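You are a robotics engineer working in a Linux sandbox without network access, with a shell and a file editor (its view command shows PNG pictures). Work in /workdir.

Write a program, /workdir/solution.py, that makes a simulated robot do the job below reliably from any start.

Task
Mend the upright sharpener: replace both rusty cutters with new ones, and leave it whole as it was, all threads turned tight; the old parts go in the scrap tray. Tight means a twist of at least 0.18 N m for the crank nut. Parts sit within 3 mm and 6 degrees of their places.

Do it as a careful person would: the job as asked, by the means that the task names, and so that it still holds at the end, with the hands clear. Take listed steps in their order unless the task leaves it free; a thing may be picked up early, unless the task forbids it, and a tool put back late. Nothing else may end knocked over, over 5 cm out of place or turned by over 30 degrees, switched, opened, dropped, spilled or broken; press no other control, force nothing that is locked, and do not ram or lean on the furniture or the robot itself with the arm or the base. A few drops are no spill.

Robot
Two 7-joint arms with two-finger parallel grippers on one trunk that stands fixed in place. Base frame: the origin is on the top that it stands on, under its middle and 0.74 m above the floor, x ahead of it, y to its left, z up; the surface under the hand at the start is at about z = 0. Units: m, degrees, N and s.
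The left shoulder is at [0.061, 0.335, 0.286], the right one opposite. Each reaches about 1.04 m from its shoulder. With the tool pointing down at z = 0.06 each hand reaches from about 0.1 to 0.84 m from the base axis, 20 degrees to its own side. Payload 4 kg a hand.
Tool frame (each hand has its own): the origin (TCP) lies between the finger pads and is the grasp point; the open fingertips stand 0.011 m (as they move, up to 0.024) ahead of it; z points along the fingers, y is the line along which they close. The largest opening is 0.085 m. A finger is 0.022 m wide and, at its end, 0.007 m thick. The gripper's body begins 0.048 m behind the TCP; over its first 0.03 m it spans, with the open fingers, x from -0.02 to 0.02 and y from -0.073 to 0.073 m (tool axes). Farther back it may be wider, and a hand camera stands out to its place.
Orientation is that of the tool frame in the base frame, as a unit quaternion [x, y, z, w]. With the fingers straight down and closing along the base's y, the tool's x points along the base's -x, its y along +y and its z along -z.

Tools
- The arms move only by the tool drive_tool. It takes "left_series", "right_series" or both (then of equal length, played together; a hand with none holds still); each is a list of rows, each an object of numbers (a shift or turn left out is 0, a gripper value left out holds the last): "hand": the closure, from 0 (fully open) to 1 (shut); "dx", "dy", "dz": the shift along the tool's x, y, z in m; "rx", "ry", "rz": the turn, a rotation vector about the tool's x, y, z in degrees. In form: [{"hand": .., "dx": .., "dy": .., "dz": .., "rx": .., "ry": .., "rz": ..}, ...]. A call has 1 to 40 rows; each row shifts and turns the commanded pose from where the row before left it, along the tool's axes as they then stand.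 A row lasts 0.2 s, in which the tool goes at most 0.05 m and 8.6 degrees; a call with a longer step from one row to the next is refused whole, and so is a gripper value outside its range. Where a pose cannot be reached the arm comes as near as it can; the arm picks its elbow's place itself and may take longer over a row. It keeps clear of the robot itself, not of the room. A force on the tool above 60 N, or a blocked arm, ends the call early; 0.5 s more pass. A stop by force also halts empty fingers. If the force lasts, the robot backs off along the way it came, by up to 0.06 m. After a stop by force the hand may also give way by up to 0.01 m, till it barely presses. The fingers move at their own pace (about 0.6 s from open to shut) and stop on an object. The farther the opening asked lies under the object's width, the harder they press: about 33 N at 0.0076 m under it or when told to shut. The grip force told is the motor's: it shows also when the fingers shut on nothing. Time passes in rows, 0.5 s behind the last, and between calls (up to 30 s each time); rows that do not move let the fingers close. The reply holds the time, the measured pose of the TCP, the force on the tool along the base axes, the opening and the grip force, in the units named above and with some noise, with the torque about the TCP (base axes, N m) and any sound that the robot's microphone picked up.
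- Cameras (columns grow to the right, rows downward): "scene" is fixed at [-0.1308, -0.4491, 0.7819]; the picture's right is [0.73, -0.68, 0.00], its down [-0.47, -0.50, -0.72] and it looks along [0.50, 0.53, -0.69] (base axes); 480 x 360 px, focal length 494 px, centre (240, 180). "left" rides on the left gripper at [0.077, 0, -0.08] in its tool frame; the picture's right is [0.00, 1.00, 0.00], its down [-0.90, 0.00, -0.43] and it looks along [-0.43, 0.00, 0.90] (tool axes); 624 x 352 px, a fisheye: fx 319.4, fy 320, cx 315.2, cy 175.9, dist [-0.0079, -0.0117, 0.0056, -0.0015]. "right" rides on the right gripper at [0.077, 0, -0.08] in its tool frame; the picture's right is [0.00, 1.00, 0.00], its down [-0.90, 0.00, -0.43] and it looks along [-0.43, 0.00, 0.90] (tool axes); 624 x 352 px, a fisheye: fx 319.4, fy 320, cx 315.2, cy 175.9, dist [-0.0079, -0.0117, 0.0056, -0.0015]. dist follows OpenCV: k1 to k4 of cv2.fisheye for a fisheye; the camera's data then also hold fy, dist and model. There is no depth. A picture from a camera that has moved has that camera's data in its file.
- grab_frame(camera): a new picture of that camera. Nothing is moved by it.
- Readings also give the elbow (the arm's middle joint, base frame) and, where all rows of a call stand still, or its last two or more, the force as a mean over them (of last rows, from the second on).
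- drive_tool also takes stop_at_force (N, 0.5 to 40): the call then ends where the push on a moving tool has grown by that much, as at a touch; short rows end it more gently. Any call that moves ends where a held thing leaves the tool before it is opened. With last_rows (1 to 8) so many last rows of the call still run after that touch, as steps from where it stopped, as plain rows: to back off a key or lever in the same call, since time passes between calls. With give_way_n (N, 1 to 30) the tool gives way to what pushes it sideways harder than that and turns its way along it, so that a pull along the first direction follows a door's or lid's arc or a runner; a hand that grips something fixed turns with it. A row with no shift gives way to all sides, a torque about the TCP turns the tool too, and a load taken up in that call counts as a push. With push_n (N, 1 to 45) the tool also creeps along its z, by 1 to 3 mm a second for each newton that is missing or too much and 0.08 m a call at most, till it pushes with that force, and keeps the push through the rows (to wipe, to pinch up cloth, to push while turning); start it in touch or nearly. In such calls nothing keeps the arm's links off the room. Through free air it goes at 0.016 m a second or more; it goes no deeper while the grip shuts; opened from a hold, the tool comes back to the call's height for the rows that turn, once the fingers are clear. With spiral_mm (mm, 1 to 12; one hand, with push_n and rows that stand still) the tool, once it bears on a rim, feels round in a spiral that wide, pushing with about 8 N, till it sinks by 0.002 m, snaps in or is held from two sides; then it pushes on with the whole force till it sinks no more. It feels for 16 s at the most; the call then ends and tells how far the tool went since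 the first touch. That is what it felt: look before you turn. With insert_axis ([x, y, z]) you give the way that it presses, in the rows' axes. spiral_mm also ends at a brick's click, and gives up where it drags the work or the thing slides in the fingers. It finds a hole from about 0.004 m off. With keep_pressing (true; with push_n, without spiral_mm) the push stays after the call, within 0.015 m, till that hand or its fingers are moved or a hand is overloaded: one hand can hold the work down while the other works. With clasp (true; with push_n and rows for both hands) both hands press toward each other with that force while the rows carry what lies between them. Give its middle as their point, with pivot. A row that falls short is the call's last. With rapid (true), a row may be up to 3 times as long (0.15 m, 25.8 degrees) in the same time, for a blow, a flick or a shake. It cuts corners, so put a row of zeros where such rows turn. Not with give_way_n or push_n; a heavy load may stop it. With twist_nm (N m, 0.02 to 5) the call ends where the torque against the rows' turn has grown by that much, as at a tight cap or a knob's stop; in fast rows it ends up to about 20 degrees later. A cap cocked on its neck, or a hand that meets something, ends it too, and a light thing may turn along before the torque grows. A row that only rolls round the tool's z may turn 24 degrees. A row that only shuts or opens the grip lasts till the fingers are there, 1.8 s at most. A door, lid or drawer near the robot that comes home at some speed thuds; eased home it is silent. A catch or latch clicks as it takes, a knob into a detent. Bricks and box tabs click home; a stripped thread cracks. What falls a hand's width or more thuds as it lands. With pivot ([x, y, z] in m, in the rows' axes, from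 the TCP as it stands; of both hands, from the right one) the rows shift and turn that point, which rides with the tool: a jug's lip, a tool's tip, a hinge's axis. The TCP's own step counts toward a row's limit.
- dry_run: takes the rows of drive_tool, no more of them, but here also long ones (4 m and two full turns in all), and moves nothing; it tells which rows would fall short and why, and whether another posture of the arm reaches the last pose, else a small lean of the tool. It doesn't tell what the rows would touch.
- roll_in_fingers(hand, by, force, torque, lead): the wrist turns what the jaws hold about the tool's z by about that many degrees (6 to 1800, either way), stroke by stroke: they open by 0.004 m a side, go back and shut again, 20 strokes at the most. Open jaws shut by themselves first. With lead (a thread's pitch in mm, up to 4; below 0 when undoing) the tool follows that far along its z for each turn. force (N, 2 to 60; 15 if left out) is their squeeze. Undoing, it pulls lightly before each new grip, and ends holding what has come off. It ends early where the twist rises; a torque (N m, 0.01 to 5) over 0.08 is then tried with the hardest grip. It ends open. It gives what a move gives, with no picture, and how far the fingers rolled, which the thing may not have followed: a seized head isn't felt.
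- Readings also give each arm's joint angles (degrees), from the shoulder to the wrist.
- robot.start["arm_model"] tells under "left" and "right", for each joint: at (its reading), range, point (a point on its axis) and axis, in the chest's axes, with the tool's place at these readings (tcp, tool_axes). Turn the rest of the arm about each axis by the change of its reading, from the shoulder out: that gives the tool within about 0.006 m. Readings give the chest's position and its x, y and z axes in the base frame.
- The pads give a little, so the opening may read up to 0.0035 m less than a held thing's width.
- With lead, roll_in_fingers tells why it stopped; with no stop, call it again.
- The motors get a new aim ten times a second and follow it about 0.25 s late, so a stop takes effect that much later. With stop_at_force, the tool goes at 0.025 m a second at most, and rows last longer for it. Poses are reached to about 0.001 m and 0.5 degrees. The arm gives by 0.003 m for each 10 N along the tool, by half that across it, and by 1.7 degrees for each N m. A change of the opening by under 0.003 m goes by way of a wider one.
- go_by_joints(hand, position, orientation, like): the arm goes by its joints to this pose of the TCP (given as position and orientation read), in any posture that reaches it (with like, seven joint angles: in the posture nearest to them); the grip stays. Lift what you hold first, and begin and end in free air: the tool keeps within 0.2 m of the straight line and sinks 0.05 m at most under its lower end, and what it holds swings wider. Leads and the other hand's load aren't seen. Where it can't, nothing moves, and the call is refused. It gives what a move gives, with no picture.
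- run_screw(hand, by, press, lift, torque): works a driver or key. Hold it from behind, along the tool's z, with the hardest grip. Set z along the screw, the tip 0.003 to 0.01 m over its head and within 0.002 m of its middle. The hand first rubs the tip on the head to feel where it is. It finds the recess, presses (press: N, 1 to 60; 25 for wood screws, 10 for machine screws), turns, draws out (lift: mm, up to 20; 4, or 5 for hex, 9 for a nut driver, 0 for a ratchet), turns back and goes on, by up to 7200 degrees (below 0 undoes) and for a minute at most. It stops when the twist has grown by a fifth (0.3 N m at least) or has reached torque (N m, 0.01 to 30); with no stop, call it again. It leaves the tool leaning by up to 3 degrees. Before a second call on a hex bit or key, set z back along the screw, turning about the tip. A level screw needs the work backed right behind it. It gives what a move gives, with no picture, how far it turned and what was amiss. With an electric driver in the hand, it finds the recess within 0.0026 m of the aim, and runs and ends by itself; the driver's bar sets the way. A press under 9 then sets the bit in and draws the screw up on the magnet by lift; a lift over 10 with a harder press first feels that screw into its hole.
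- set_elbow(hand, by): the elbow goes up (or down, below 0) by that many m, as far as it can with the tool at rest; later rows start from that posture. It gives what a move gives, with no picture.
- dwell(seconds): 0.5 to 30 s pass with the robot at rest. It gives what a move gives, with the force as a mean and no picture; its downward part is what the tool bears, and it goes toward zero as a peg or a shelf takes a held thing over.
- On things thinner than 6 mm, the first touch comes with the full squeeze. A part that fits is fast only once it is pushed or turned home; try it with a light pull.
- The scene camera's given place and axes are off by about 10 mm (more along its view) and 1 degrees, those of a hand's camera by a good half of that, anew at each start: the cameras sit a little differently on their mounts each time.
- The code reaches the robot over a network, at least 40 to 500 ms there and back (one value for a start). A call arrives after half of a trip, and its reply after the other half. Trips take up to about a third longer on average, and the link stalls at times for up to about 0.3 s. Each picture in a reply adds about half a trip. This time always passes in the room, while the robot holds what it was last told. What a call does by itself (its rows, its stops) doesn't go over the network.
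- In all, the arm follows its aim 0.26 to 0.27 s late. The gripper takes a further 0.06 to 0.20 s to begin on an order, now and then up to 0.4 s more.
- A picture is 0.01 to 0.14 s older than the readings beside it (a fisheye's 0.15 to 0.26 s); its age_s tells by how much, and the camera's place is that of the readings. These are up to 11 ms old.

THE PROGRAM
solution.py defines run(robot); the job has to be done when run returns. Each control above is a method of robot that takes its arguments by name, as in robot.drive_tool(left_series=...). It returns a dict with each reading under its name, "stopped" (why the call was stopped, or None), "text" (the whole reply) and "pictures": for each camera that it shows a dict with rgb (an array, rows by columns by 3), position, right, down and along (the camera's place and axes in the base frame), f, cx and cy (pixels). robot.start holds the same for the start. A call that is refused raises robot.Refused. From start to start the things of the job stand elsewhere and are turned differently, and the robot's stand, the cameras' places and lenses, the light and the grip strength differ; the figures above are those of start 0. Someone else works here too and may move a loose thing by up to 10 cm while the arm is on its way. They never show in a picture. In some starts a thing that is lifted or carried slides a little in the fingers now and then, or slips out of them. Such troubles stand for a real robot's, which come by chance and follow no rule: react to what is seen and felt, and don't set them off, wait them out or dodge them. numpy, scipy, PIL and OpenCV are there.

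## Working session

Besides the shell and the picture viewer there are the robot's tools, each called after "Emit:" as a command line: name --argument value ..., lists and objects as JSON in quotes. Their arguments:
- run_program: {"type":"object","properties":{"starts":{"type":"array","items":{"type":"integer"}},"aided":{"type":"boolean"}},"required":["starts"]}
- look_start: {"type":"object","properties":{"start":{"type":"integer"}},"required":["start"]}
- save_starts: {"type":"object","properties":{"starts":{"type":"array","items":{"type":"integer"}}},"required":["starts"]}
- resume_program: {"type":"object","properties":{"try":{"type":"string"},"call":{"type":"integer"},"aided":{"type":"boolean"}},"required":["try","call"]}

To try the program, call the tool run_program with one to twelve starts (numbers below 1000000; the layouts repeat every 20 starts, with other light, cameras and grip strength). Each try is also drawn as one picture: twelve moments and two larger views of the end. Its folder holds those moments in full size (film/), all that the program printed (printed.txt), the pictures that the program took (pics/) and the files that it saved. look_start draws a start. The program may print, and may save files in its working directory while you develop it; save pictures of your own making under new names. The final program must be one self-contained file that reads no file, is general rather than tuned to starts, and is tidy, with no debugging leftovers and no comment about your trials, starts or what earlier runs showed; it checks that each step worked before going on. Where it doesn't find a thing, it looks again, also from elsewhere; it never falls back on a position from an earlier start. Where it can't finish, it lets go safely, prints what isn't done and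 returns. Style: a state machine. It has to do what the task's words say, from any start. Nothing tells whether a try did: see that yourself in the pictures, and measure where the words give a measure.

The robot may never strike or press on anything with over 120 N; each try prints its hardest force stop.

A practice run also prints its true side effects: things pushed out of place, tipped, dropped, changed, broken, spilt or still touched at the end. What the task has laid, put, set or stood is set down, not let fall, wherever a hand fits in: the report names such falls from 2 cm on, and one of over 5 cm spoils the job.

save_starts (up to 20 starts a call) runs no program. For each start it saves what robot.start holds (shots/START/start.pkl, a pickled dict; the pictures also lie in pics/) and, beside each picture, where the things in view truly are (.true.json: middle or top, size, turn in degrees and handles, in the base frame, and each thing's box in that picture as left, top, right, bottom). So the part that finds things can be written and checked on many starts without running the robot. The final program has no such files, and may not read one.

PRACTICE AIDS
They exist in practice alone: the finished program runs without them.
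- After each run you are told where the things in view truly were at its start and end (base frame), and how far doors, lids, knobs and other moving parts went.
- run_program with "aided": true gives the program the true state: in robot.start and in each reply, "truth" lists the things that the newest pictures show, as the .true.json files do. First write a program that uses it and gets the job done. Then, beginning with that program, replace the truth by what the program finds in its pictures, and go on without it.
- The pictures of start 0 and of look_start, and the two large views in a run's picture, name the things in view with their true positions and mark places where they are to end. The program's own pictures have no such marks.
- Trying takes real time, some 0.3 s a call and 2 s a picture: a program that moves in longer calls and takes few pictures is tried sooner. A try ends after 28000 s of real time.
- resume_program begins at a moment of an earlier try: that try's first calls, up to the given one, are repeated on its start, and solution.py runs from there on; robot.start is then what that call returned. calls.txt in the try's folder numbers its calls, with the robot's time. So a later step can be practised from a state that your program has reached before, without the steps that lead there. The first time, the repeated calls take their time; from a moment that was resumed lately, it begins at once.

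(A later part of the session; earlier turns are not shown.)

View /tmp/m.png

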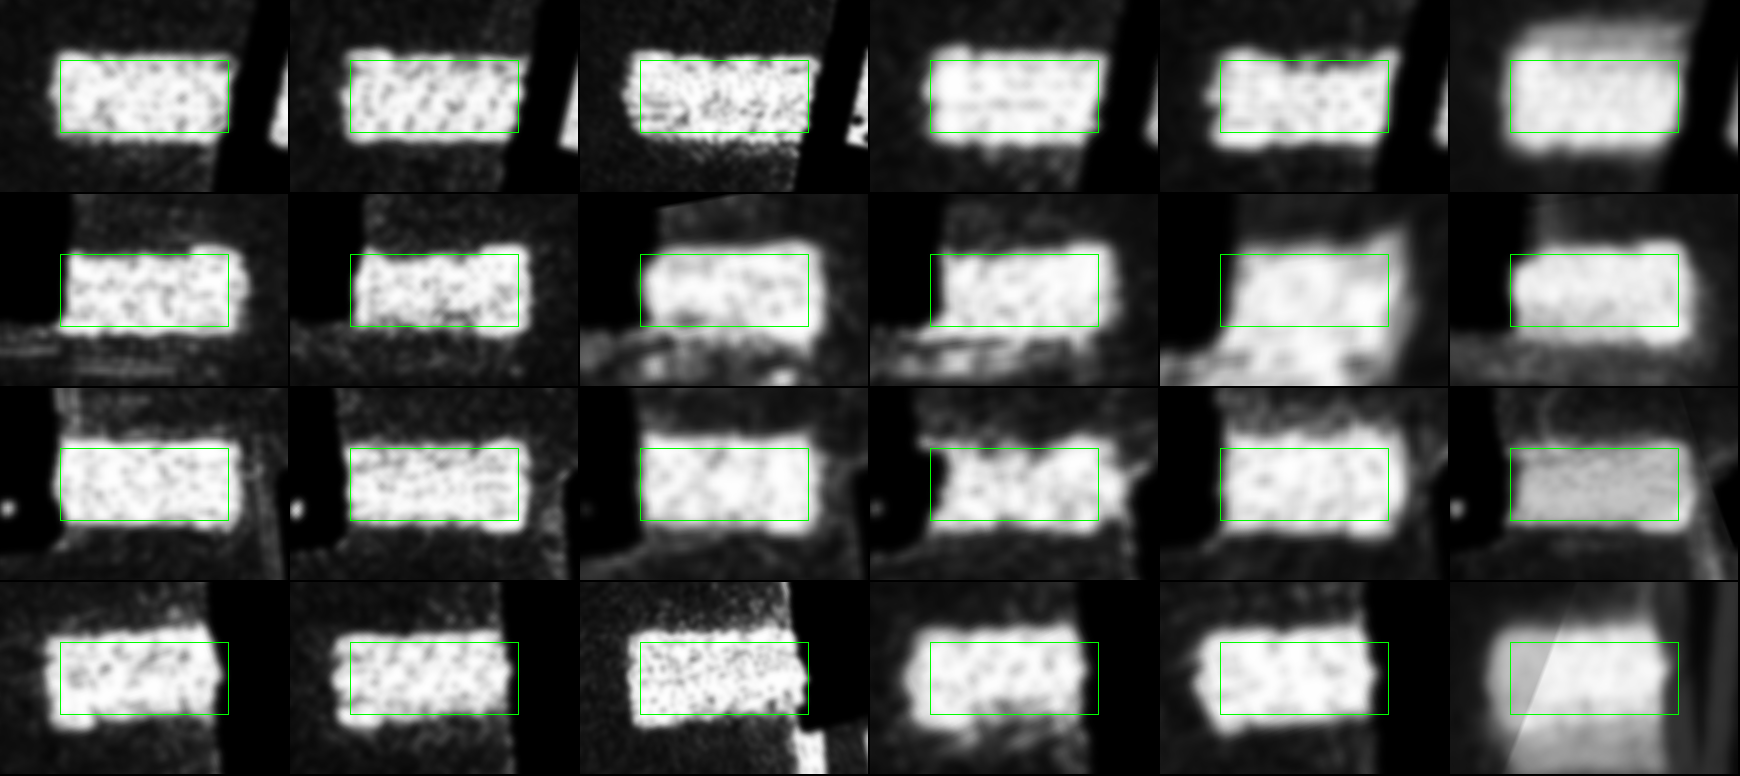

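```bash
cd /workdir/dev; ls; cat hooks0.py; cat p1_arm.py
```

```text
base.py
c1.py
c2.py
c3.py
e1.py
e2.py
e3.py
e4.py
e5.py
e6.py
e7.py
e8.py
hooks0.py
kin.py
layouts.py
lib.py
mont.py
mounts.pkl
p1_arm.py
p2_picture.py
p3_shapes.py
p4_bench.py
import math, pickle, time
from dataclasses import dataclass, replace
import numpy as np, cv2
from scipy.optimize import least_squares
from scipy.spatial.transform import Rotation
MAX_OPENING=0.0855
# ---------------------------------------------------------------- geometry

UP = np.array([0.0, 0.0, 1.0])
TOOL_DOWN = np.diag([-1.0, 1.0, -1.0])


def turn(axis, degrees):
    return Rotation.from_euler(axis, degrees, degrees=True).as_matrix()


def tool_axes(yaw, pitch=0.0):
    """Fingers down; the camera is behind the heading `yaw`, and `pitch` swings it over the TCP."""
    return turn("z", yaw) @ TOOL_DOWN @ turn("y", pitch)


def heading(yaw):
    return np.array([math.cos(math.radians(yaw)), math.sin(math.radians(yaw)), 0.0])


def bearing(v):
    return math.degrees(math.atan2(v[1], v[0]))


def wrap(angle, period=360.0):
    return (angle + period / 2) % period - period / 2


def unit(v):
    return v / (np.linalg.norm(v, axis=-1, keepdims=True) + 1e-12)


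def at_height(p, z):
    return np.array([p[0], p[1], z], float)


def flat_distance(a, b):
    return float(np.hypot(a[0] - b[0], a[1] - b[1]))


class Trouble(Exception):
    """A step did not work out."""


# ---------------------------------------------------------------- the arm

class Arm:
    """One arm. It keeps track of its commanded pose, from which all rows start."""

    def __init__(self, robot, side):
        self.robot, self.side, self.reply = robot, side, robot.start
        model = robot.start["arm_model"][side]
        self.shoulder = np.array(robot.start["chest position"]) + model["point"][0]
        self.shoulder[2] += model["point"][1][2] - model["point"][0][2]
        self.yaw = self.pitch = 0.0
        self.adopt_reading()

    def reading(self, name):
        return self.reply[f"{self.side}_{name}"]

    @property
    def position(self):
        return np.array(self.reading("position"), float)

    @property
    def axes(self):
        return Rotation.from_quat(self.reading("orientation")).as_matrix()

    @property
    def force(self):
        return np.array(self.reading("contact_force"), float)

    @property
    def opening(self):
        return self.reading("grip_width")

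    def adopt_reading(self):
        self.aim, self.aim_axes = self.position, self.axes
        self.yaw += wrap(bearing(self.aim_axes[:, 1]) - 90 - self.yaw)
        self.pitch = math.degrees(math.asin(np.clip(self.aim_axes[2, 0], -1, 1)))

    def wound(self, yaw, p):
        """The value of `yaw`, give or take whole turns, that the last joint can hold at p."""
        middle = bearing(np.asarray(p) - self.shoulder) - 180
        return middle + wrap(yaw - middle)

    def drive(self, rows, **options):
        self.reply = self.robot.drive_tool(**{f"{self.side}_series": rows}, **options)
        return self.reply["stopped"]

    def rows_along(self, waypoints, step, swing):
        """Rows through (position, yaw, pitch) waypoints, from the commanded pose on."""
        rows, p, axes = [], self.aim, self.aim_axes
        last = np.r_[self.aim, self.yaw, self.pitch]
        for position, yaw, pitch in waypoints:
            goal = np.r_[position, yaw, pitch]
            gap = goal - last
            count = max(1, math.ceil(max(np.linalg.norm(gap[:3]) / step, np.hypot(*gap[3:]) / swing) - 1e-6))
            for pose in np.linspace(last, goal, count + 1)[1:]:
                new_axes = tool_axes(pose[3], pose[4])
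                shift = axes.T @ (pose[:3] - p)
                twist = Rotation.from_matrix(axes.T @ new_axes).as_rotvec(degrees=True)
                pieces = max(1, math.ceil(np.linalg.norm(twist) / 8.55))
                values = map(float, np.r_[shift, twist] / pieces)
                rows += [dict(zip(("dx", "dy", "dz", "rx", "ry", "rz"), values))] * pieces
                p, axes = pose[:3], new_axes
            last = goal
        return rows

    def follow(self, waypoints, opening=None, step=0.045, swing=8.3, **options):
        """Go through the waypoints. Returns why it was stopped, or None on arrival."""
        rows = self.rows_along(waypoints, step, swing)
        if opening is not None:
            rows[0] = dict(rows[0], hand=closure(opening))
        stopped = None
        while rows and not stopped:
            stopped, rows = self.drive(rows[:40], **options), rows[40:]
        position, self.yaw, self.pitch = waypoints[-1]
        miss = self.position - position
        axes = tool_axes(self.yaw, self.pitch)
        skew = Rotation.from_matrix(axes.T @ self.axes).as_rotvec()
        if stopped or np.linalg.norm(miss) > 0.004 or np.linalg.norm(skew) > 0.03:
            self.yaw = self.wound(self.yaw, self.position)
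            self.adopt_reading()
            return stopped or "fell short"
        self.aim = position + 0.25 * miss
        self.aim_axes = axes @ Rotation.from_rotvec(0.25 * skew).as_matrix()
        return None

    def move(self, position, yaw=None, pitch=None, **options):
        yaw = self.yaw if yaw is None else yaw
        pitch = self.pitch if pitch is None else pitch
        return self.follow([(np.array(position, float), yaw, pitch)], **options)

    def set_opening(self, opening):
        self.drive([{"hand": closure(opening)}])
        return self.opening


def closure(opening):
    return float(np.clip(1 - opening / MAX_OPENING, 0, 1))
```

```bash
cd /workdir/dev; cat p2_picture.py; cat p3_shapes.py
```

```text
# ---------------------------------------------------------------- pictures

HIDDEN, TABLE, GREY, BLACK, RED, BROWN, YELLOW, OTHER = range(8)


def disc(radius):
    return cv2.getStructuringElement(cv2.MORPH_ELLIPSE, (2 * radius + 1, 2 * radius + 1))


def blur(image, sigma):
    return cv2.GaussianBlur(image, (0, 0), sigma)


def gradient(image, sigma):
    """The image gradient as complex numbers."""
    smooth = blur(image, sigma)
    return (cv2.Sobel(smooth, cv2.CV_32F, 1, 0) + 1j * cv2.Sobel(smooth, cv2.CV_32F, 0, 1)) / 8


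def blobs(mask):
    """Each connected region of the mask, as a mask, the largest first."""
    _, index, stats, _ = cv2.connectedComponentsWithStats(mask.astype(np.uint8), connectivity=4)
    for i in np.argsort(-stats[1:, cv2.CC_STAT_AREA]) + 1:
        yield index == i


class Picture:
    """A fisheye picture of the hand camera, with each pixel's material and its edges.

    `mount` is shared by all pictures and corrects the camera's stated pose: a shift, then a
    rotation vector, both in the camera's axes.
    """

    def __init__(self, shot, opening, mount):
        self.shot, self.mount = shot, mount
        self.stated_axes = Rotation.from_matrix(np.array([shot["right"], shot["down"], shot["along"]]).T).as_matrix()
        self.rgb = np.asarray(shot["rgb"], np.float32)
        self.shade = np.log(self.rgb + 12)
        self.visible = self.clear_of_fingers(opening)
        self.material = self.sort_materials()
        self.edge_maps = {}

    @property
    def position(self):
        return self.shot["position"] + self.stated_axes @ self.mount[:3]

    @property
    def axes(self):
        return self.stated_axes @ Rotation.from_rotvec(self.mount[3:]).as_matrix()

    def project(self, points):
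        """Pixels of base-frame points, as column + 1j * row."""
        x, y, z = np.moveaxis((points - self.position) @ self.axes, -1, 0)
        radius = np.hypot(x, y) + 1e-9
        angle = np.arctan2(radius, z)
        scale = angle * np.polyval([*self.shot["dist"][::-1], 1.0], np.minimum(angle, 1.3) ** 2) / radius
        return self.shot["cx"] + self.shot["f"] * x * scale + 1j * (self.shot["cy"] + self.shot["fy"] * y * scale)

    def sample(self, image, pixels):
        """The nearest values of an image; zero outside it."""
        column, row = np.rint(pixels.real).astype(int), np.rint(pixels.imag).astype(int)
        height, width = image.shape
        inside = (column >= 0) & (column < width) & (row >= 0) & (row < height)
        return image[np.clip(row, 0, height - 1), np.clip(column, 0, width - 1)] * inside

    def edges_at(self, pixels, sigma):
        """Edge strength up to about 1, whatever the contrast; its phase is twice the edge's normal."""
        sigma = max(0.8, round(sigma * 2) / 2)
        if sigma not in self.edge_maps:
            slope = gradient(self.shade, sigma) * sigma
            around = blur((np.abs(slope) ** 2).mean(axis=2), 2.5 * sigma)
            field = (slope ** 2).mean(axis=2) / (2.5 * around + 0.02 ** 2)
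            self.edge_maps[sigma] = np.dstack([field.real, field.imag]).astype(np.float32)
        columns, rows = pixels.real.astype(np.float32), pixels.imag.astype(np.float32)
        return cv2.remap(self.edge_maps[sigma], columns, rows, cv2.INTER_LINEAR) @ np.array([1, 1j], np.complex64)

    def material_at(self, points):
        return self.sample(self.material, self.project(points))

    def clear_of_fingers(self, opening):
        row, column = np.indices(self.rgb.shape[:2])
        side = np.abs(column - self.shot["cx"])
        pad = opening * 1250
        fingers = (row > 203 + pad * 0.12) & (side > pad - 20 - 0.1 * (row - 203)) & (side < pad + 45 + 0.4 * (row - 203))
        links = (row > 262 + 0.4 * np.maximum(side - pad - 105, 0)) & (side > pad - 20)
        return ~(fingers | links | (row > 330) | (np.hypot(side, row - self.shot["cy"]) > 330))

    def sort_materials(self):
        colour = blur(self.rgb, 0.8) + 4
        grey = self.shade.mean(axis=2)
        slope = gradient(grey, 0.9)
        rough = blur(np.abs(slope - gradient(grey, 2.0)), 1.0)
        smooth = self.visible & (rough < 0.008) & (np.abs(slope) < 0.03)
        dull = (colour.min(axis=2) > 0.6 * colour.max(axis=2)) & (colour.max(axis=2) > 50)
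        widest = next(blobs(cv2.erode((smooth & dull).astype(np.uint8), disc(3))), self.visible)
        colour /= np.median(colour[widest], axis=0)
        hue, saturation, value = cv2.split(cv2.cvtColor(colour, cv2.COLOR_RGB2HSV))
        material = np.full(hue.shape, OTHER, np.uint8)
        material[saturation < 0.24] = GREY
        material[(saturation >= 0.24) & ((hue < 13) | (hue > 340))] = RED
        material[(saturation >= 0.24) & (hue >= 13) & (hue < 36)] = BROWN
        material[(saturation >= 0.24) & (hue >= 36) & (hue < 70)] = YELLOW
        material[(saturation < 0.4) & (value < 0.33)] = BLACK
        plain = smooth & (saturation < 0.14) & (value > 0.4) & (value < 1.5)
        for region in blobs(cv2.morphologyEx(plain.astype(np.uint8), cv2.MORPH_OPEN, disc(2))):
            if region.sum() < 500:
                break
            if np.median(value[region]) < 1.15:
                material[region] = TABLE
        return material * self.visible
# ---------------------------------------------------------------- shapes, and finding them by their edges

CIRCLE = np.exp(2j * np.pi * np.arange(24) / 24)


def lift(xy, z):
    return np.stack(np.broadcast_arrays(xy.real, xy.imag, z), axis=-1)


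class Prism:
    """A convex upright prism, in millimetres. With no height it is just a line on a surface."""

    def __init__(self, corners, low, high, weight=1.0):
        self.corners, self.low, self.high, self.weight = np.array(corners) / 1000, low / 1000, high / 1000, weight
        self.outward = -1j * np.exp(1j * np.angle(np.roll(self.corners, -1) - self.corners))
        self.normals = np.vstack([lift(self.outward, 0), UP, -UP])
        self.limits = np.r_[(self.corners * self.outward.conj()).real, self.high, -self.low]
        self.vertices = np.vstack([lift(self.corners, self.low), lift(self.corners, self.high)])

    def edges(self, eye):
        """Both ends of the rims' segments and of the silhouette's sides."""
        here, after = self.corners, np.roll(self.corners, -1)
        facing = ((complex(*eye[:2]) - here) * self.outward.conj()).real > 0
        grazed = here[facing != np.roll(facing, 1)]
        return (np.vstack([lift(here, self.low), lift(here, self.high), lift(grazed, self.low)]),
                np.vstack([lift(after, self.low), lift(after, self.high), lift(grazed, self.high)]))

    def hides(self, points, eye):
        room = self.limits - 0.0003 - points @ self.normals.T
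        rate = (eye - points) @ self.normals.T + 1e-12
        enter = np.where(rate < 0, room / rate, 0).max(axis=1)
        leave = np.where(rate > 0, room / rate, 1).min(axis=1)
        return enter < leave


class Teeth(Prism):
    """Lines up a cylinder's side that wind round it by `twist` degrees."""

    def __init__(self, radius, low, high, twist, weight):
        super().__init__(radius * CIRCLE, low, high, weight)
        rise = np.linspace(0, 1, 9)
        self.lines = lift(np.outer(self.corners, np.exp(1j * math.radians(twist) * rise)), self.low + rise * (self.high - self.low))

    def edges(self, eye):
        across = unit(self.lines[:, 1:, :2]) @ unit(eye)[:2]
        facing = across > 0.45 * np.linalg.norm(unit(eye)[:2])
        return self.lines[:, :-1][facing], self.lines[:, 1:][facing]


def cylinder(radius, low, high, at=0, weight=1.0):
    return Prism(at + radius * CIRCLE, low, high, weight)


def box(length, width, low, high, at=0, weight=1.0):
    corners = np.array([complex(x * length, y * width) for x, y in ((1, 1), (-1, 1), (-1, -1), (1, -1))])
    return Prism(at + corners / 2, low, high, weight)


def outline(shape, eye, count=160):
    """Points spread over the edges that the eye sees, with their tangents."""
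    edges = [prism.edges(eye) for prism in shape]
    starts, ends = (np.vstack(part) for part in zip(*edges))
    weights = np.concatenate([np.full(len(e[0]), prism.weight) for e, prism in zip(edges, shape)])
    run = np.r_[0, np.cumsum(np.linalg.norm(ends - starts, axis=1) * weights)]
    along = (np.arange(count) + 0.5) / count * run[-1]
    i = np.searchsorted(run, along) - 1
    points = starts[i] + ((along - run[i]) / (run[i + 1] - run[i]))[:, None] * (ends - starts)[i]
    seen = ~np.any([prism.hides(points, eye) for prism in shape], axis=0)
    return points[seen], unit(ends - starts)[i][seen]


def edge_agreement(shape, pictures, origin, axes, shifts, softness):
    """How well the pictures' edges bear out the shape at each shift from the origin: 0 to about 1."""
    total, weight = np.zeros(len(shifts)), 1e-9
    for picture in pictures:
        points, tangents = outline(shape, axes.T @ (picture.position - origin))
        points = origin + points @ axes.T
        pixels = picture.project(points)
        direction = picture.project(points + 0.001 * tangents @ axes.T) - pixels
        slide = np.array([picture.project(points + 0.001 * axis) - pixels for axis in np.eye(3)]) * 1000
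        keep = picture.sample(picture.visible, pixels)
        if keep.sum() < 0.3 * len(keep) or not keep.any():
            continue
        scale = picture.shot["f"] / np.linalg.norm(points.mean(axis=0) - picture.position)
        found = picture.edges_at(pixels[keep] + shifts @ slide[:, keep], softness * scale)
        length = np.abs(direction[keep]) + 1e-9
        total -= (found @ (direction[keep].conj() ** 2 / length)).real
        weight += length.sum()
    return total / weight


def flat_shifts(reach, step):
    ticks = np.arange(-round(reach / step), round(reach / step) + 1) * step
    grid = (ticks[:, None] + 1j * ticks).ravel()
    return lift(grid[np.abs(grid) <= reach + step], 0)


def match(shape, pictures, origin, axes, reach, turns=(0,), softness=0.0006):
    """Slide and turn a shape on the level till it fits best. Returns (agreement, origin, axes)."""
    coarse = max(softness, reach / 25)
    stages = [(reach, coarse, turns)]
    swing = abs(turns[1] - turns[0]) / 2 if len(turns) > 1 else 0
    for span, step in ((2 * coarse, coarse / 2), (coarse / 2, 0.00015)):
        stages.append((span, step, (-swing, -swing / 2, 0, swing / 2, swing) if swing else (0,)))
        swing /= 3
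    for span, step, angles in stages:
        shifts = flat_shifts(span, step)
        scores = np.array([edge_agreement(shape, pictures, origin, turn("z", angle) @ axes, shifts, max(softness, step))
                           for angle in angles])
        i, k = np.unravel_index(scores.argmax(), scores.shape)
        origin, axes = origin + shifts[k], turn("z", angles[i]) @ axes
    return scores[i, k], origin, axes
```

```bash
cd /workdir/dev; cat p4_bench.py; cat lib.py; cat /tmp/cal2.py
```

```text
# ---------------------------------------------------------------- the things of the job

LEVEL = np.eye(3)
ON_ITS_SIDE = turn("y", 90)


@dataclass(eq=False)
class Kind:
    """A sort of thing. Its shape lies about the middle of its main body, z along the bore."""
    name: str
    shape: list
    materials: tuple
    radius: float
    height: float
    period: float = 0       # degrees after which it looks the same when upright; 0 if round
    softness: float = 0.0006
    seat: float = 0.0       # height of its middle in the sharpener
    grip: float = 0.0       # the TCP's height over its middle
    opening: float = 0.0    # of the fingers that come for it

    def rests(self):
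        """The ways in which it may be found: (axes, height of its middle, period of its looks)."""
        rests = [(LEVEL, self.height / 2, self.period)]
        if self in (NEW_CUTTER, RUSTY_CUTTER):
            rests += [(LEVEL, self.height / 2 + BOARD.height, 0), (ON_ITS_SIDE, self.radius, 180)]
        return rests


CUTTER_SHAPE = [cylinder(8.3, -21, 21), cylinder(2.7, 21, 21, weight=2)]
NUT = Kind("crank nut", [cylinder(15.7, -7.5, 7.5), cylinder(6, 7.5, 7.5, weight=2)], (YELLOW, BROWN),
           0.0157, 0.015, seat=0.1235, grip=0.0175, opening=0.046)
CRANK = Kind("crank", [cylinder(11.5, -7, 7), cylinder(6, 7, 7), box(56, 12, -3, 0, at=36), cylinder(7.6, 0, 23.5, at=58)],
             (GREY, BLACK), 0.0115, 0.014, period=360, seat=0.109, grip=0.0185, opening=0.042)
BELL = Kind("bell housing", [cylinder(33, -34, 23), cylinder(11.5, 23, 34), cylinder(6, 34, 34)], (RED,),
            0.033, 0.068, seat=0.068, grip=0.027, opening=MAX_OPENING)
NEW_CUTTER = Kind("new cutter", CUTTER_SHAPE, (GREY, BLACK), 0.009, 0.042, softness=0.001, seat=0.061, grip=0.029, opening=0.034)
RUSTY_CUTTER = replace(NEW_CUTTER, name="rusty cutter", materials=(RED, BROWN, BLACK))
TRAY = Kind("scrap tray", [box(148, 108, -14, 14)], (YELLOW, BROWN), 0.054, 0.028, period=180, softness=0.0015)
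BOARD = Kind("cutter board", [box(110, 50, -6, 6), cylinder(2, 6, 18, at=25), cylinder(2, 6, 18, at=-25)], (BROWN, YELLOW),
             0.025, 0.012, period=180, softness=0.001)

PLATE = [box(110, 90, 2, 11), cylinder(33, 11, 34, weight=0.3)]
STAND = Kind("sharpener", PLATE + [cylinder(6, 34, 131)], (RED,), 0.045, 0.0, period=180, softness=0.0012)
SCREWS = np.array([(x * 0.0461, y * 0.0362, 0.011) for x in (1, -1) for y in (1, -1)])
SPINDLE_TOP = 0.131
PIN_OFFSET = 0.0175
PIN_TOP = 0.070
TRAY_FLOOR = 0.004


@dataclass(eq=False)
class Thing:
    kind: Kind
    middle: np.ndarray
    axes: np.ndarray
    score: float = 1.0

    @property
    def upright(self):
        return self.axes[2, 2] > 0.9

    @property
    def yaw(self):
        """Where its x axis points, or its top end if it lies."""
        return bearing(self.axes[:, 0 if self.upright else 2])

    def place(self, points):
        return self.middle + points @ self.axes.T

    def solids(self):
        return [self.place(prism.vertices) for prism in self.kind.shape if prism.high > prism.low]

    def fill(self, pictures):
        """The share of its body that the pictures show in its own material."""
        points = np.vstack([0.7 * solid + 0.3 * solid.mean(axis=0) for solid in self.solids()])
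        seen = np.concatenate([picture.material_at(points) for picture in pictures])
        return np.isin(seen, self.kind.materials).sum() / max(np.sum(seen != HIDDEN), len(points) / 2)

    def fitted(self, pictures, reach, swing=0):
        """The same thing where the pictures show it, within `reach` and `swing` of here."""
        turns = np.linspace(-swing, swing, 5) if swing and (self.kind.period or not self.upright) else (0,)
        agreement, middle, axes = match(self.kind.shape, pictures, self.middle, self.axes, reach, turns, self.kind.softness)
        thing = Thing(self.kind, middle, axes)
        thing.score = agreement * thing.fill(pictures)
        return thing


def best_of(things):
    return max(things, key=lambda thing: thing.score, default=None)


def best_views(pictures, point, count):
    """The pictures that show the point, the nearest first."""
    showing = [picture for picture in pictures if picture.material_at(point) != HIDDEN]
    return sorted(showing, key=lambda picture: np.linalg.norm(picture.position - point))[:count]


# ---------------------------------------------------------------- a plan of the bench

CELL = 0.003
PLAN_CORNER = np.array([0.0, -0.72])
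PLAN = lift(np.add.outer(np.arange(240), 1j * np.arange(400)) * CELL + complex(*PLAN_CORNER), 0)


def cells(points):
    return np.rint((points[..., :2] - PLAN_CORNER) / CELL).astype(np.int32)


def heights_of(things):
    """The plan with the height of each thing over its footprint."""
    heights = np.zeros(PLAN.shape[:2], np.float32)
    for solid in (solid for thing in things for solid in thing.solids()):
        layer = np.zeros_like(heights)
        cv2.fillConvexPoly(layer, cv2.convexHull(cells(solid)[:, ::-1].copy()), float(solid[:, 2].max()))
        np.maximum(heights, layer, out=heights)
    return heights


def likely_cells(pictures, materials, height):
    """For each cell, how well all views agree that one of the materials is there at that height."""
    seen = np.array([picture.material_at(PLAN + height * UP) for picture in pictures])
    votes = np.isin(seen, materials).sum(axis=0) - 2.0 * (seen == TABLE).sum(axis=0)
    return np.clip(votes / np.maximum((seen != HIDDEN).sum(axis=0), 2), 0, 1).astype(np.float32)


def stencil(kind, axes):
    """A filter that answers to the thing's footprint with something else around it."""
    footprint = heights_of([Thing(kind, PLAN[45, 45] + UP, axes)])[:91, :91] > 0
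    inner, near, far = (cv2.dilate(footprint.astype(np.float32), disc(radius)) for radius in (0, 2, 5))
    return inner / inner.sum() - 0.8 * (far - near) / (far - near).sum()


def search(kind, pictures, tries=5):
    """Where the pictures may show things of this kind, the likeliest first."""
    found = []
    for axes, height, period in kind.rests():
        likely = likely_cells(pictures, kind.materials, height + 0.2 * kind.height * axes[2, 2])
        poses = [turn("z", yaw) @ axes for yaw in range(0, period or 1, 15)]
        answers = np.array([cv2.filter2D(likely, -1, stencil(kind, pose)) for pose in poses])
        for _ in range(tries):
            pose, i, k = np.unravel_index(answers.argmax(), answers.shape)
            answer, middle = answers[pose, i, k], PLAN[i, k] + height * UP
            if answer < 0.2:
                break
            answers[:, np.linalg.norm(PLAN - PLAN[i, k], axis=2) < 2 * kind.radius] = 0
            found.append(Thing(kind, middle, poses[pose]).fitted(best_views(pictures, middle, 5), 0.004 + kind.radius / 5, 10))
            found[-1].answer = answer
    found.sort(key=lambda thing: -thing.score)
    return [thing for n, thing in enumerate(found)
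            if all(flat_distance(thing.middle, better.middle) > 1.9 * kind.radius for better in found[:n])]
import glob,os,sys
exec(''.join(open('/workdir/dev/'+f).read()+'\n' for f in ['hooks0.py','p1_arm.py','p2_picture.py','p3_shapes.py','p4_bench.py'] if os.path.exists('/workdir/dev/'+f)))
np.set_printoptions(precision=4,suppress=True,linewidth=200)
SETS=sorted(glob.glob('/workdir/runs/014_start*')+glob.glob('/workdir/runs/015_start*'),key=lambda d:int(d.split('start')[1]))
def load(f,mount=None):
    v=pickle.load(open(f,'rb')); p=Picture(v,v['width'],np.zeros(6) if mount is None else mount); p.name=os.path.basename(f)[2:-4]; return p
def loadset(d,pat,mount): return [load(f,mount) for f in sorted(glob.glob(f'{d}/v_{pat}.pkl'))]
def truths(d,name):
    return list({tuple(t['centre']):t for t in pickle.load(open(d+'/truth.pkl','rb')) if t['name']==name and 'centre' in t}.values())
PAL=np.array([[0,0,90],[120,160,120],[255,255,255],[0,0,0],[255,0,0],[150,80,20],[255,255,0],[255,0,255]],np.uint8)
def sheet(ims,cols,sc=1.0):
    ims=[cv2.resize(np.ascontiguousarray(i.astype(np.uint8)[:,:,::-1]),None,fx=sc,fy=sc,interpolation=cv2.INTER_AREA if sc<1 else cv2.INTER_CUBIC) for i in ims]
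    H=max(i.shape[0] for i in ims);W=max(i.shape[1] for i in ims)
    ims=[cv2.copyMakeBorder(i,0,H-i.shape[0]+2,0,W-i.shape[1]+2,0) for i in ims]
    while len(ims)%cols: ims.append(np.zeros_like(ims[0]))
    cv2.imwrite('/tmp/m.png',np.vstack([np.hstack(ims[i:i+cols]) for i in range(0,len(ims),cols)]))
def overlay(p,shape,origin,axes,sc=3,half=None):
    pts,_=outline(shape,axes.T@(p.position-origin),500); px=p.project(origin+pts@axes.T)
    c=px.mean(); half=half or int(max(np.abs(px-c).max()+12,30))
    M=np.array([[sc,0,-sc*(c.real-half)],[0,sc,-sc*(c.imag-half)]])
    im=cv2.warpAffine(np.clip(255*(p.rgb/255)**0.75,0,255).astype(np.uint8),M,(int(2*half*sc),)*2,flags=cv2.INTER_CUBIC)
    for q in px[::2]:
        u=M@[q.real,q.imag,1]; cv2.circle(im,(int(round(u[0])),int(round(u[1]))),0,(0,255,255),-1)
    return im
exec(open('/workdir/dev/lib.py').read())
I=np.eye(3)
PLATE=[box(90,110,2,11),cylinder(33,11,91,weight=0.3)]
NUT=[cylinder(15.7,116,131,weight=0.5),cylinder(6,131,131,weight=2)]
HIDE=[cylinder(36,0,94),cylinder(19,94,134),box(24,62,100,136,at=-40j)]
def screw(p,w):
    px=p.project(w); r=abs(p.project(w+0.0036*p.axes[:,0])-px)
    holes=getattr(p,'holes',None)
    if holes is None:
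        c=blur(p.rgb,0.7); red=(c[...,0]-c[...,1])/(c[...,0]+c[...,1]+30); p.holes=red
    red=p.holes
    g=np.linspace(-1.8,1.8,19); o=(g[:,None]+1j*g)
    for i in range(6):
        q=px+o*r
        v=cv2.remap(red,q.real.astype(np.float32),q.imag.astype(np.float32),cv2.INTER_LINEAR)
        ring=(abs(o)>1.35)&(abs(o)<1.7)
        bg=np.median(v[ring]); lo=v[abs(o)<1.2].min()
        wgt=np.clip(((bg-v)/(bg-lo+1e-6)-0.25)/0.35,0,1)*(abs(o)<1.5)
        if wgt.sum()==0: return None
        px=(wgt*q).sum()/wgt.sum()
    ok=bg-lo>0.08 and wgt[ring].mean()<0.08 and p.sample(p.visible,px)
    return px if ok else None
Q=[(1,1),(1,-1),(-1,1),(-1,-1),(0,0)]
out={}
for d in SETS:
    m=np.zeros(6); c=at_height(truths(d,'crank nut')[0]['centre'],0); P=[p for p in loadset(d,'c*',m)+loadset(d,'s*',m) if flat_distance(p.position,c)<0.22]
    obs=[]
    for p in P:
        for sh,z,k in ((PLATE,0.01,5),(NUT,0.131,4)):
            s,o,_=match(sh,[p],c,I,0.018,softness=0.0012)
            if s>0.2: obs.append((p,k,p.project(o+[0,0,z])))
    def res(x,lens=0,free=0):
        m[:]=x[:6]; r=[]
        for p,k,u in obs:
            q=(Q+[(0,0)])[k]
            w=np.array([x[6],x[7],0])+turn('z',x[8]*100)@[q[0]*(0.036+free*x[9]),q[1]*(0.046+free*x[10]),0.0115+free*x[11] if k!=4 else 0.131]; e=p.project(w); cc=complex(p.shot['cx'],p.shot['cy']); e=cc+(e-cc)*(1+x[12]*lens)-u; r+=[e.real,e.imag]
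        return np.r_[r,x[8:]*1]
    r=least_squares(res,np.r_[np.zeros(6),c[:2],np.zeros(5)],loss='soft_l1',f_scale=0.5,x_scale=0.001); res(r.x)
    for it in range(2):
        obs=[]; c1=at_height(r.x[6:8],0)
        for p in P:
            for k,q in enumerate(Q[:4]):
                w=np.array([q[0]*0.036,q[1]*0.046,0.0115])
                if any(h.hides(w[None],p.position-c1)[0] for h in HIDE): continue
                u=screw(p,c1+w)
                if u is not None: obs.append((p,k,u))
            s3,o,_=match(NUT,[p],c1,I,0.003)
            if s3>0.25: obs.append((p,4,p.project(o+[0,0,0.131])))
        r=least_squares(res,r.x,loss='cauchy',f_scale=0.4,x_scale=0.001); res(r.x)
    out[d]=(m.copy(),np.r_[r.x[6:8],0])
    for lens,free in ((0,0),(0,1),(1,0)):
        r=least_squares(res,r.x,loss='cauchy',f_scale=0.4,x_scale=0.001,args=(lens,free))
        print(d[-7:],len(obs),sum(o[1]==4 for o in obs),np.round(r.x[:3]*1000,1),np.round(np.degrees(r.x[3:6]),2),np.round((r.x[6:8]-c[:2])*1000,2),np.round(r.x[8]*100,2),np.round(r.x[9:]*1000,1),'med',np.round(np.percentile(np.abs(r.fun),[50,90,100]),2))
pickle.dump(out,open('/workdir/dev/mounts.pkl','wb'))
```

```bash
cd /workdir; cat dev/c1.py; cat dev/layouts.py; python3 dev/layouts.py | head -60
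```

```text
CAM=np.array([0.077,0,-0.08])
SURVEY=[((0.42,-0.38,0.28),-50,0),((0.42,-0.30,0.28),-170,0),((0.38,-0.08,0.26),-180,0),((0.36,0.16,0.26),-180,0),((0.27,0.19,0.26),-140,0),((0.28,0.12,0.25),0,15),((0.32,-0.07,0.25),-10,15),((0.34,-0.28,0.24),-60,20)]
def run(robot):
    A=Arm(robot,'right'); L=Arm(robot,'left')
    allt=list(robot.start['truth'])
    def truth(n): return [t for t in allt if t['name']==n and 'centre' in t]
    def chk(r,tag):
        if r: print(tag,r,A.reply['right_joint angles'])
    def joints(B,p,yaw,like):
        B.reply=robot.go_by_joints(hand=B.side,position=p,orientation=list(Rotation.from_matrix(tool_axes(yaw)).as_quat()),like=like); B.yaw=yaw; B.adopt_reading(); chk(B.reply['stopped'],'gbj')
    for B in (L,A):
        if B.aim[2]<0.35: chk(B.move(at_height(B.aim,0.35)),'up')
    joints(L,[0.40,0.58,0.35],125,[-35,20,0,85,0,75,90])
    joints(A,[0.44,-0.32,0.35],-85,[5,15,0,95,0,70,90])
    def look(tag):
        r=robot.grab_frame(camera='right'); pic=dict(r['pictures']['right']); pic.update(tcp=A.position,R=A.axes,width=A.opening,truth=r['truth'],joints=A.reading('joint angles')); allt.extend(r['truth'])
        pickle.dump(pic,open(f'v_{tag}.pkl','wb'))
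    def go(tag,p,yaw,pitch,**k):
        chk(A.move(p,yaw,pitch,**k),tag); A.drive([{}]); look(tag)
    for i,(p,yaw,pitch) in enumerate(SURVEY): go('s%d'%i,p,yaw,pitch,opening=0)
    c=at_height(truth('crank nut')[0]['centre'],0)
    A.move(c+[0,0,0.2],-90,0,opening=0.046)
    for i,yaw in enumerate([-20,-100,-180,-260]): go('c%d'%i,c+[0,0,0.175],A.wound(yaw,c) if 0 else yaw,0)
    go('c4',c+[0,0,0.27]-tool_axes(-130,15)@CAM,-130,15)
    cs=sorted({tuple(t['centre']) for t in truth('new cutter')})
    for k,q0 in enumerate(cs[:2]):
        q=at_height(q0,0)
        y=-90 if q[1]<0.15 else -130
        go('n%da'%k,q+[0,0,0.17],y,0,opening=0.036)
        go('n%db'%k,q+[0,0,0.255]-tool_axes(y-40,10)@CAM,y-40,10)
        if flat_distance(q,c)>0.135 and q[0]<0.38:
            A.move(q+[0,0,0.17],y,0); go('n%dc'%k,q+[0,0,0.085],y,0); A.move(q+[0,0,0.17])
    pickle.dump(allt,open('truth.pkl','wb'))
import json,glob,numpy as np,math
def things(s):
    out={}
    for f in glob.glob(f'/workdir/shots/{s}/pics/*.true.json'):
        for t in json.load(open(f))['things']:
            if 'centre' in t: out[(t['name'],tuple(t['centre']))]=t
    return list(out.values())
if __name__=='__main__':
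  for s in range(20):
    T=things(s); g=lambda n:[t for t in T if t['name']==n]
    f=lambda t:'(%.3f,%.3f %d%s)'%(*t['centre'][:2],t['yaw'],' L' if t['tilt']>30 else '')
    print(s,'S',*[t['centre'][:2] for t in g('crank nut')],'T',*map(f,g('scrap tray')),'B',*map(f,g('cutter board')),'Lf',*map(f,g('leaflet')),'N',*map(f,g('new cutter')))
0 S [0.33, -0.02] T (0.304,-0.144 -10) B (0.270,0.150 -90) Lf (0.591,0.002 -92) N (0.250,0.054 -86) (0.227,-0.038 19)
1 S [0.33, -0.02] T (0.270,-0.265 -90) B (0.393,0.173 -80) Lf (0.555,-0.055 -95) N (0.352,-0.139 73) (0.345,0.172 86 L)
2 S [0.33, 0.03] T (0.270,-0.215 -90) B (0.270,0.200 -90) Lf (0.578,0.084 -79) N (0.183,0.246 118) (0.354,-0.048 4 L)
3 S [0.33, -0.07] T (0.270,-0.315 -90) B (0.270,0.100 -90) Lf (0.606,-0.006 -90) N (0.306,0.215 -146) (0.236,0.189 -109)
4 S [0.33, -0.02] T (0.270,-0.265 -90) B (0.270,0.150 -90) Lf (0.533,-0.112 -74) N (0.231,0.256 174) (0.203,-0.006 166)
5 S [0.28, 0.03] T (0.220,-0.215 -90) B (0.220,0.200 -90) Lf (0.544,0.087 -83) N (0.178,0.077 135) (0.323,0.163 -49)
6 S [0.28, -0.02] T (0.220,-0.265 -90) B (0.217,0.174 -59) Lf (0.556,-0.082 -89) N (0.251,0.194 47) (0.175,0.082 33)
7 S [0.28, -0.07] T (0.220,-0.315 -90) B Lf (0.504,-0.106 -83) N (0.162,0.013 47) (0.184,-0.101 41)
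8 S [0.33, -0.17] T (0.270,-0.415 -90) B (0.270,0.000 -90) Lf (0.512,-0.299 -92) N (0.318,0.096 -136) (0.340,-0.273 105)
9 S [0.28, -0.07] T (0.220,-0.315 -90) B Lf (0.475,-0.164 -84) N (0.180,-0.097 76) (0.173,0.006 3 L)
10 S [0.33, 0.08] T B (0.270,0.250 -90) Lf N (0.384,0.143 -11) (0.422,0.026 -13)
11 S [0.28, -0.07] T (0.220,-0.315 -90) B Lf (0.511,0.029 -84) N (0.270,0.119 -34) (0.346,0.085 -71)
12 S [0.33, 0.03] T (0.270,-0.215 -90) B (0.270,0.200 -90) Lf (0.498,0.060 -92) N (0.325,0.099 21) (0.332,0.145 -29)
13 S [0.33, -0.02] T (0.270,-0.265 -90) B (0.270,0.150 -90) Lf (0.561,-0.004 -75) N (0.193,0.155 -136) (0.309,0.266 154)
14 S [0.33, -0.02] T (0.270,-0.265 -90) B (0.270,0.150 -90) Lf (0.566,0.018 -73) N (0.296,0.061 -175 L) (0.356,0.180 -165)
15 S [0.33, -0.02] T (0.270,-0.265 -90) B Lf (0.598,-0.037 -82) N (0.257,0.182 21) (0.331,0.190 -121)
16 S [0.28, -0.12] T (0.220,-0.365 -90) B (0.220,0.050 -90) Lf (0.523,-0.058 -96) N (0.248,-0.038 -84) (0.274,0.134 -17)
17 S [0.33, -0.17] T B (0.223,0.004 -79) Lf (0.551,-0.298 -98) N (0.266,0.025 -74 L) (0.341,0.030 120)
18 S [0.28, -0.12] T (0.220,-0.365 -90) B (0.220,0.050 -90) Lf (0.497,-0.165 -81) N (0.315,0.008 -28) (0.184,-0.055 -13)
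19 S [0.33, 0.03] T B (0.270,0.200 -90) Lf (0.594,-0.027 -84) N (0.175,0.223 38) (0.411,0.134 54)
```

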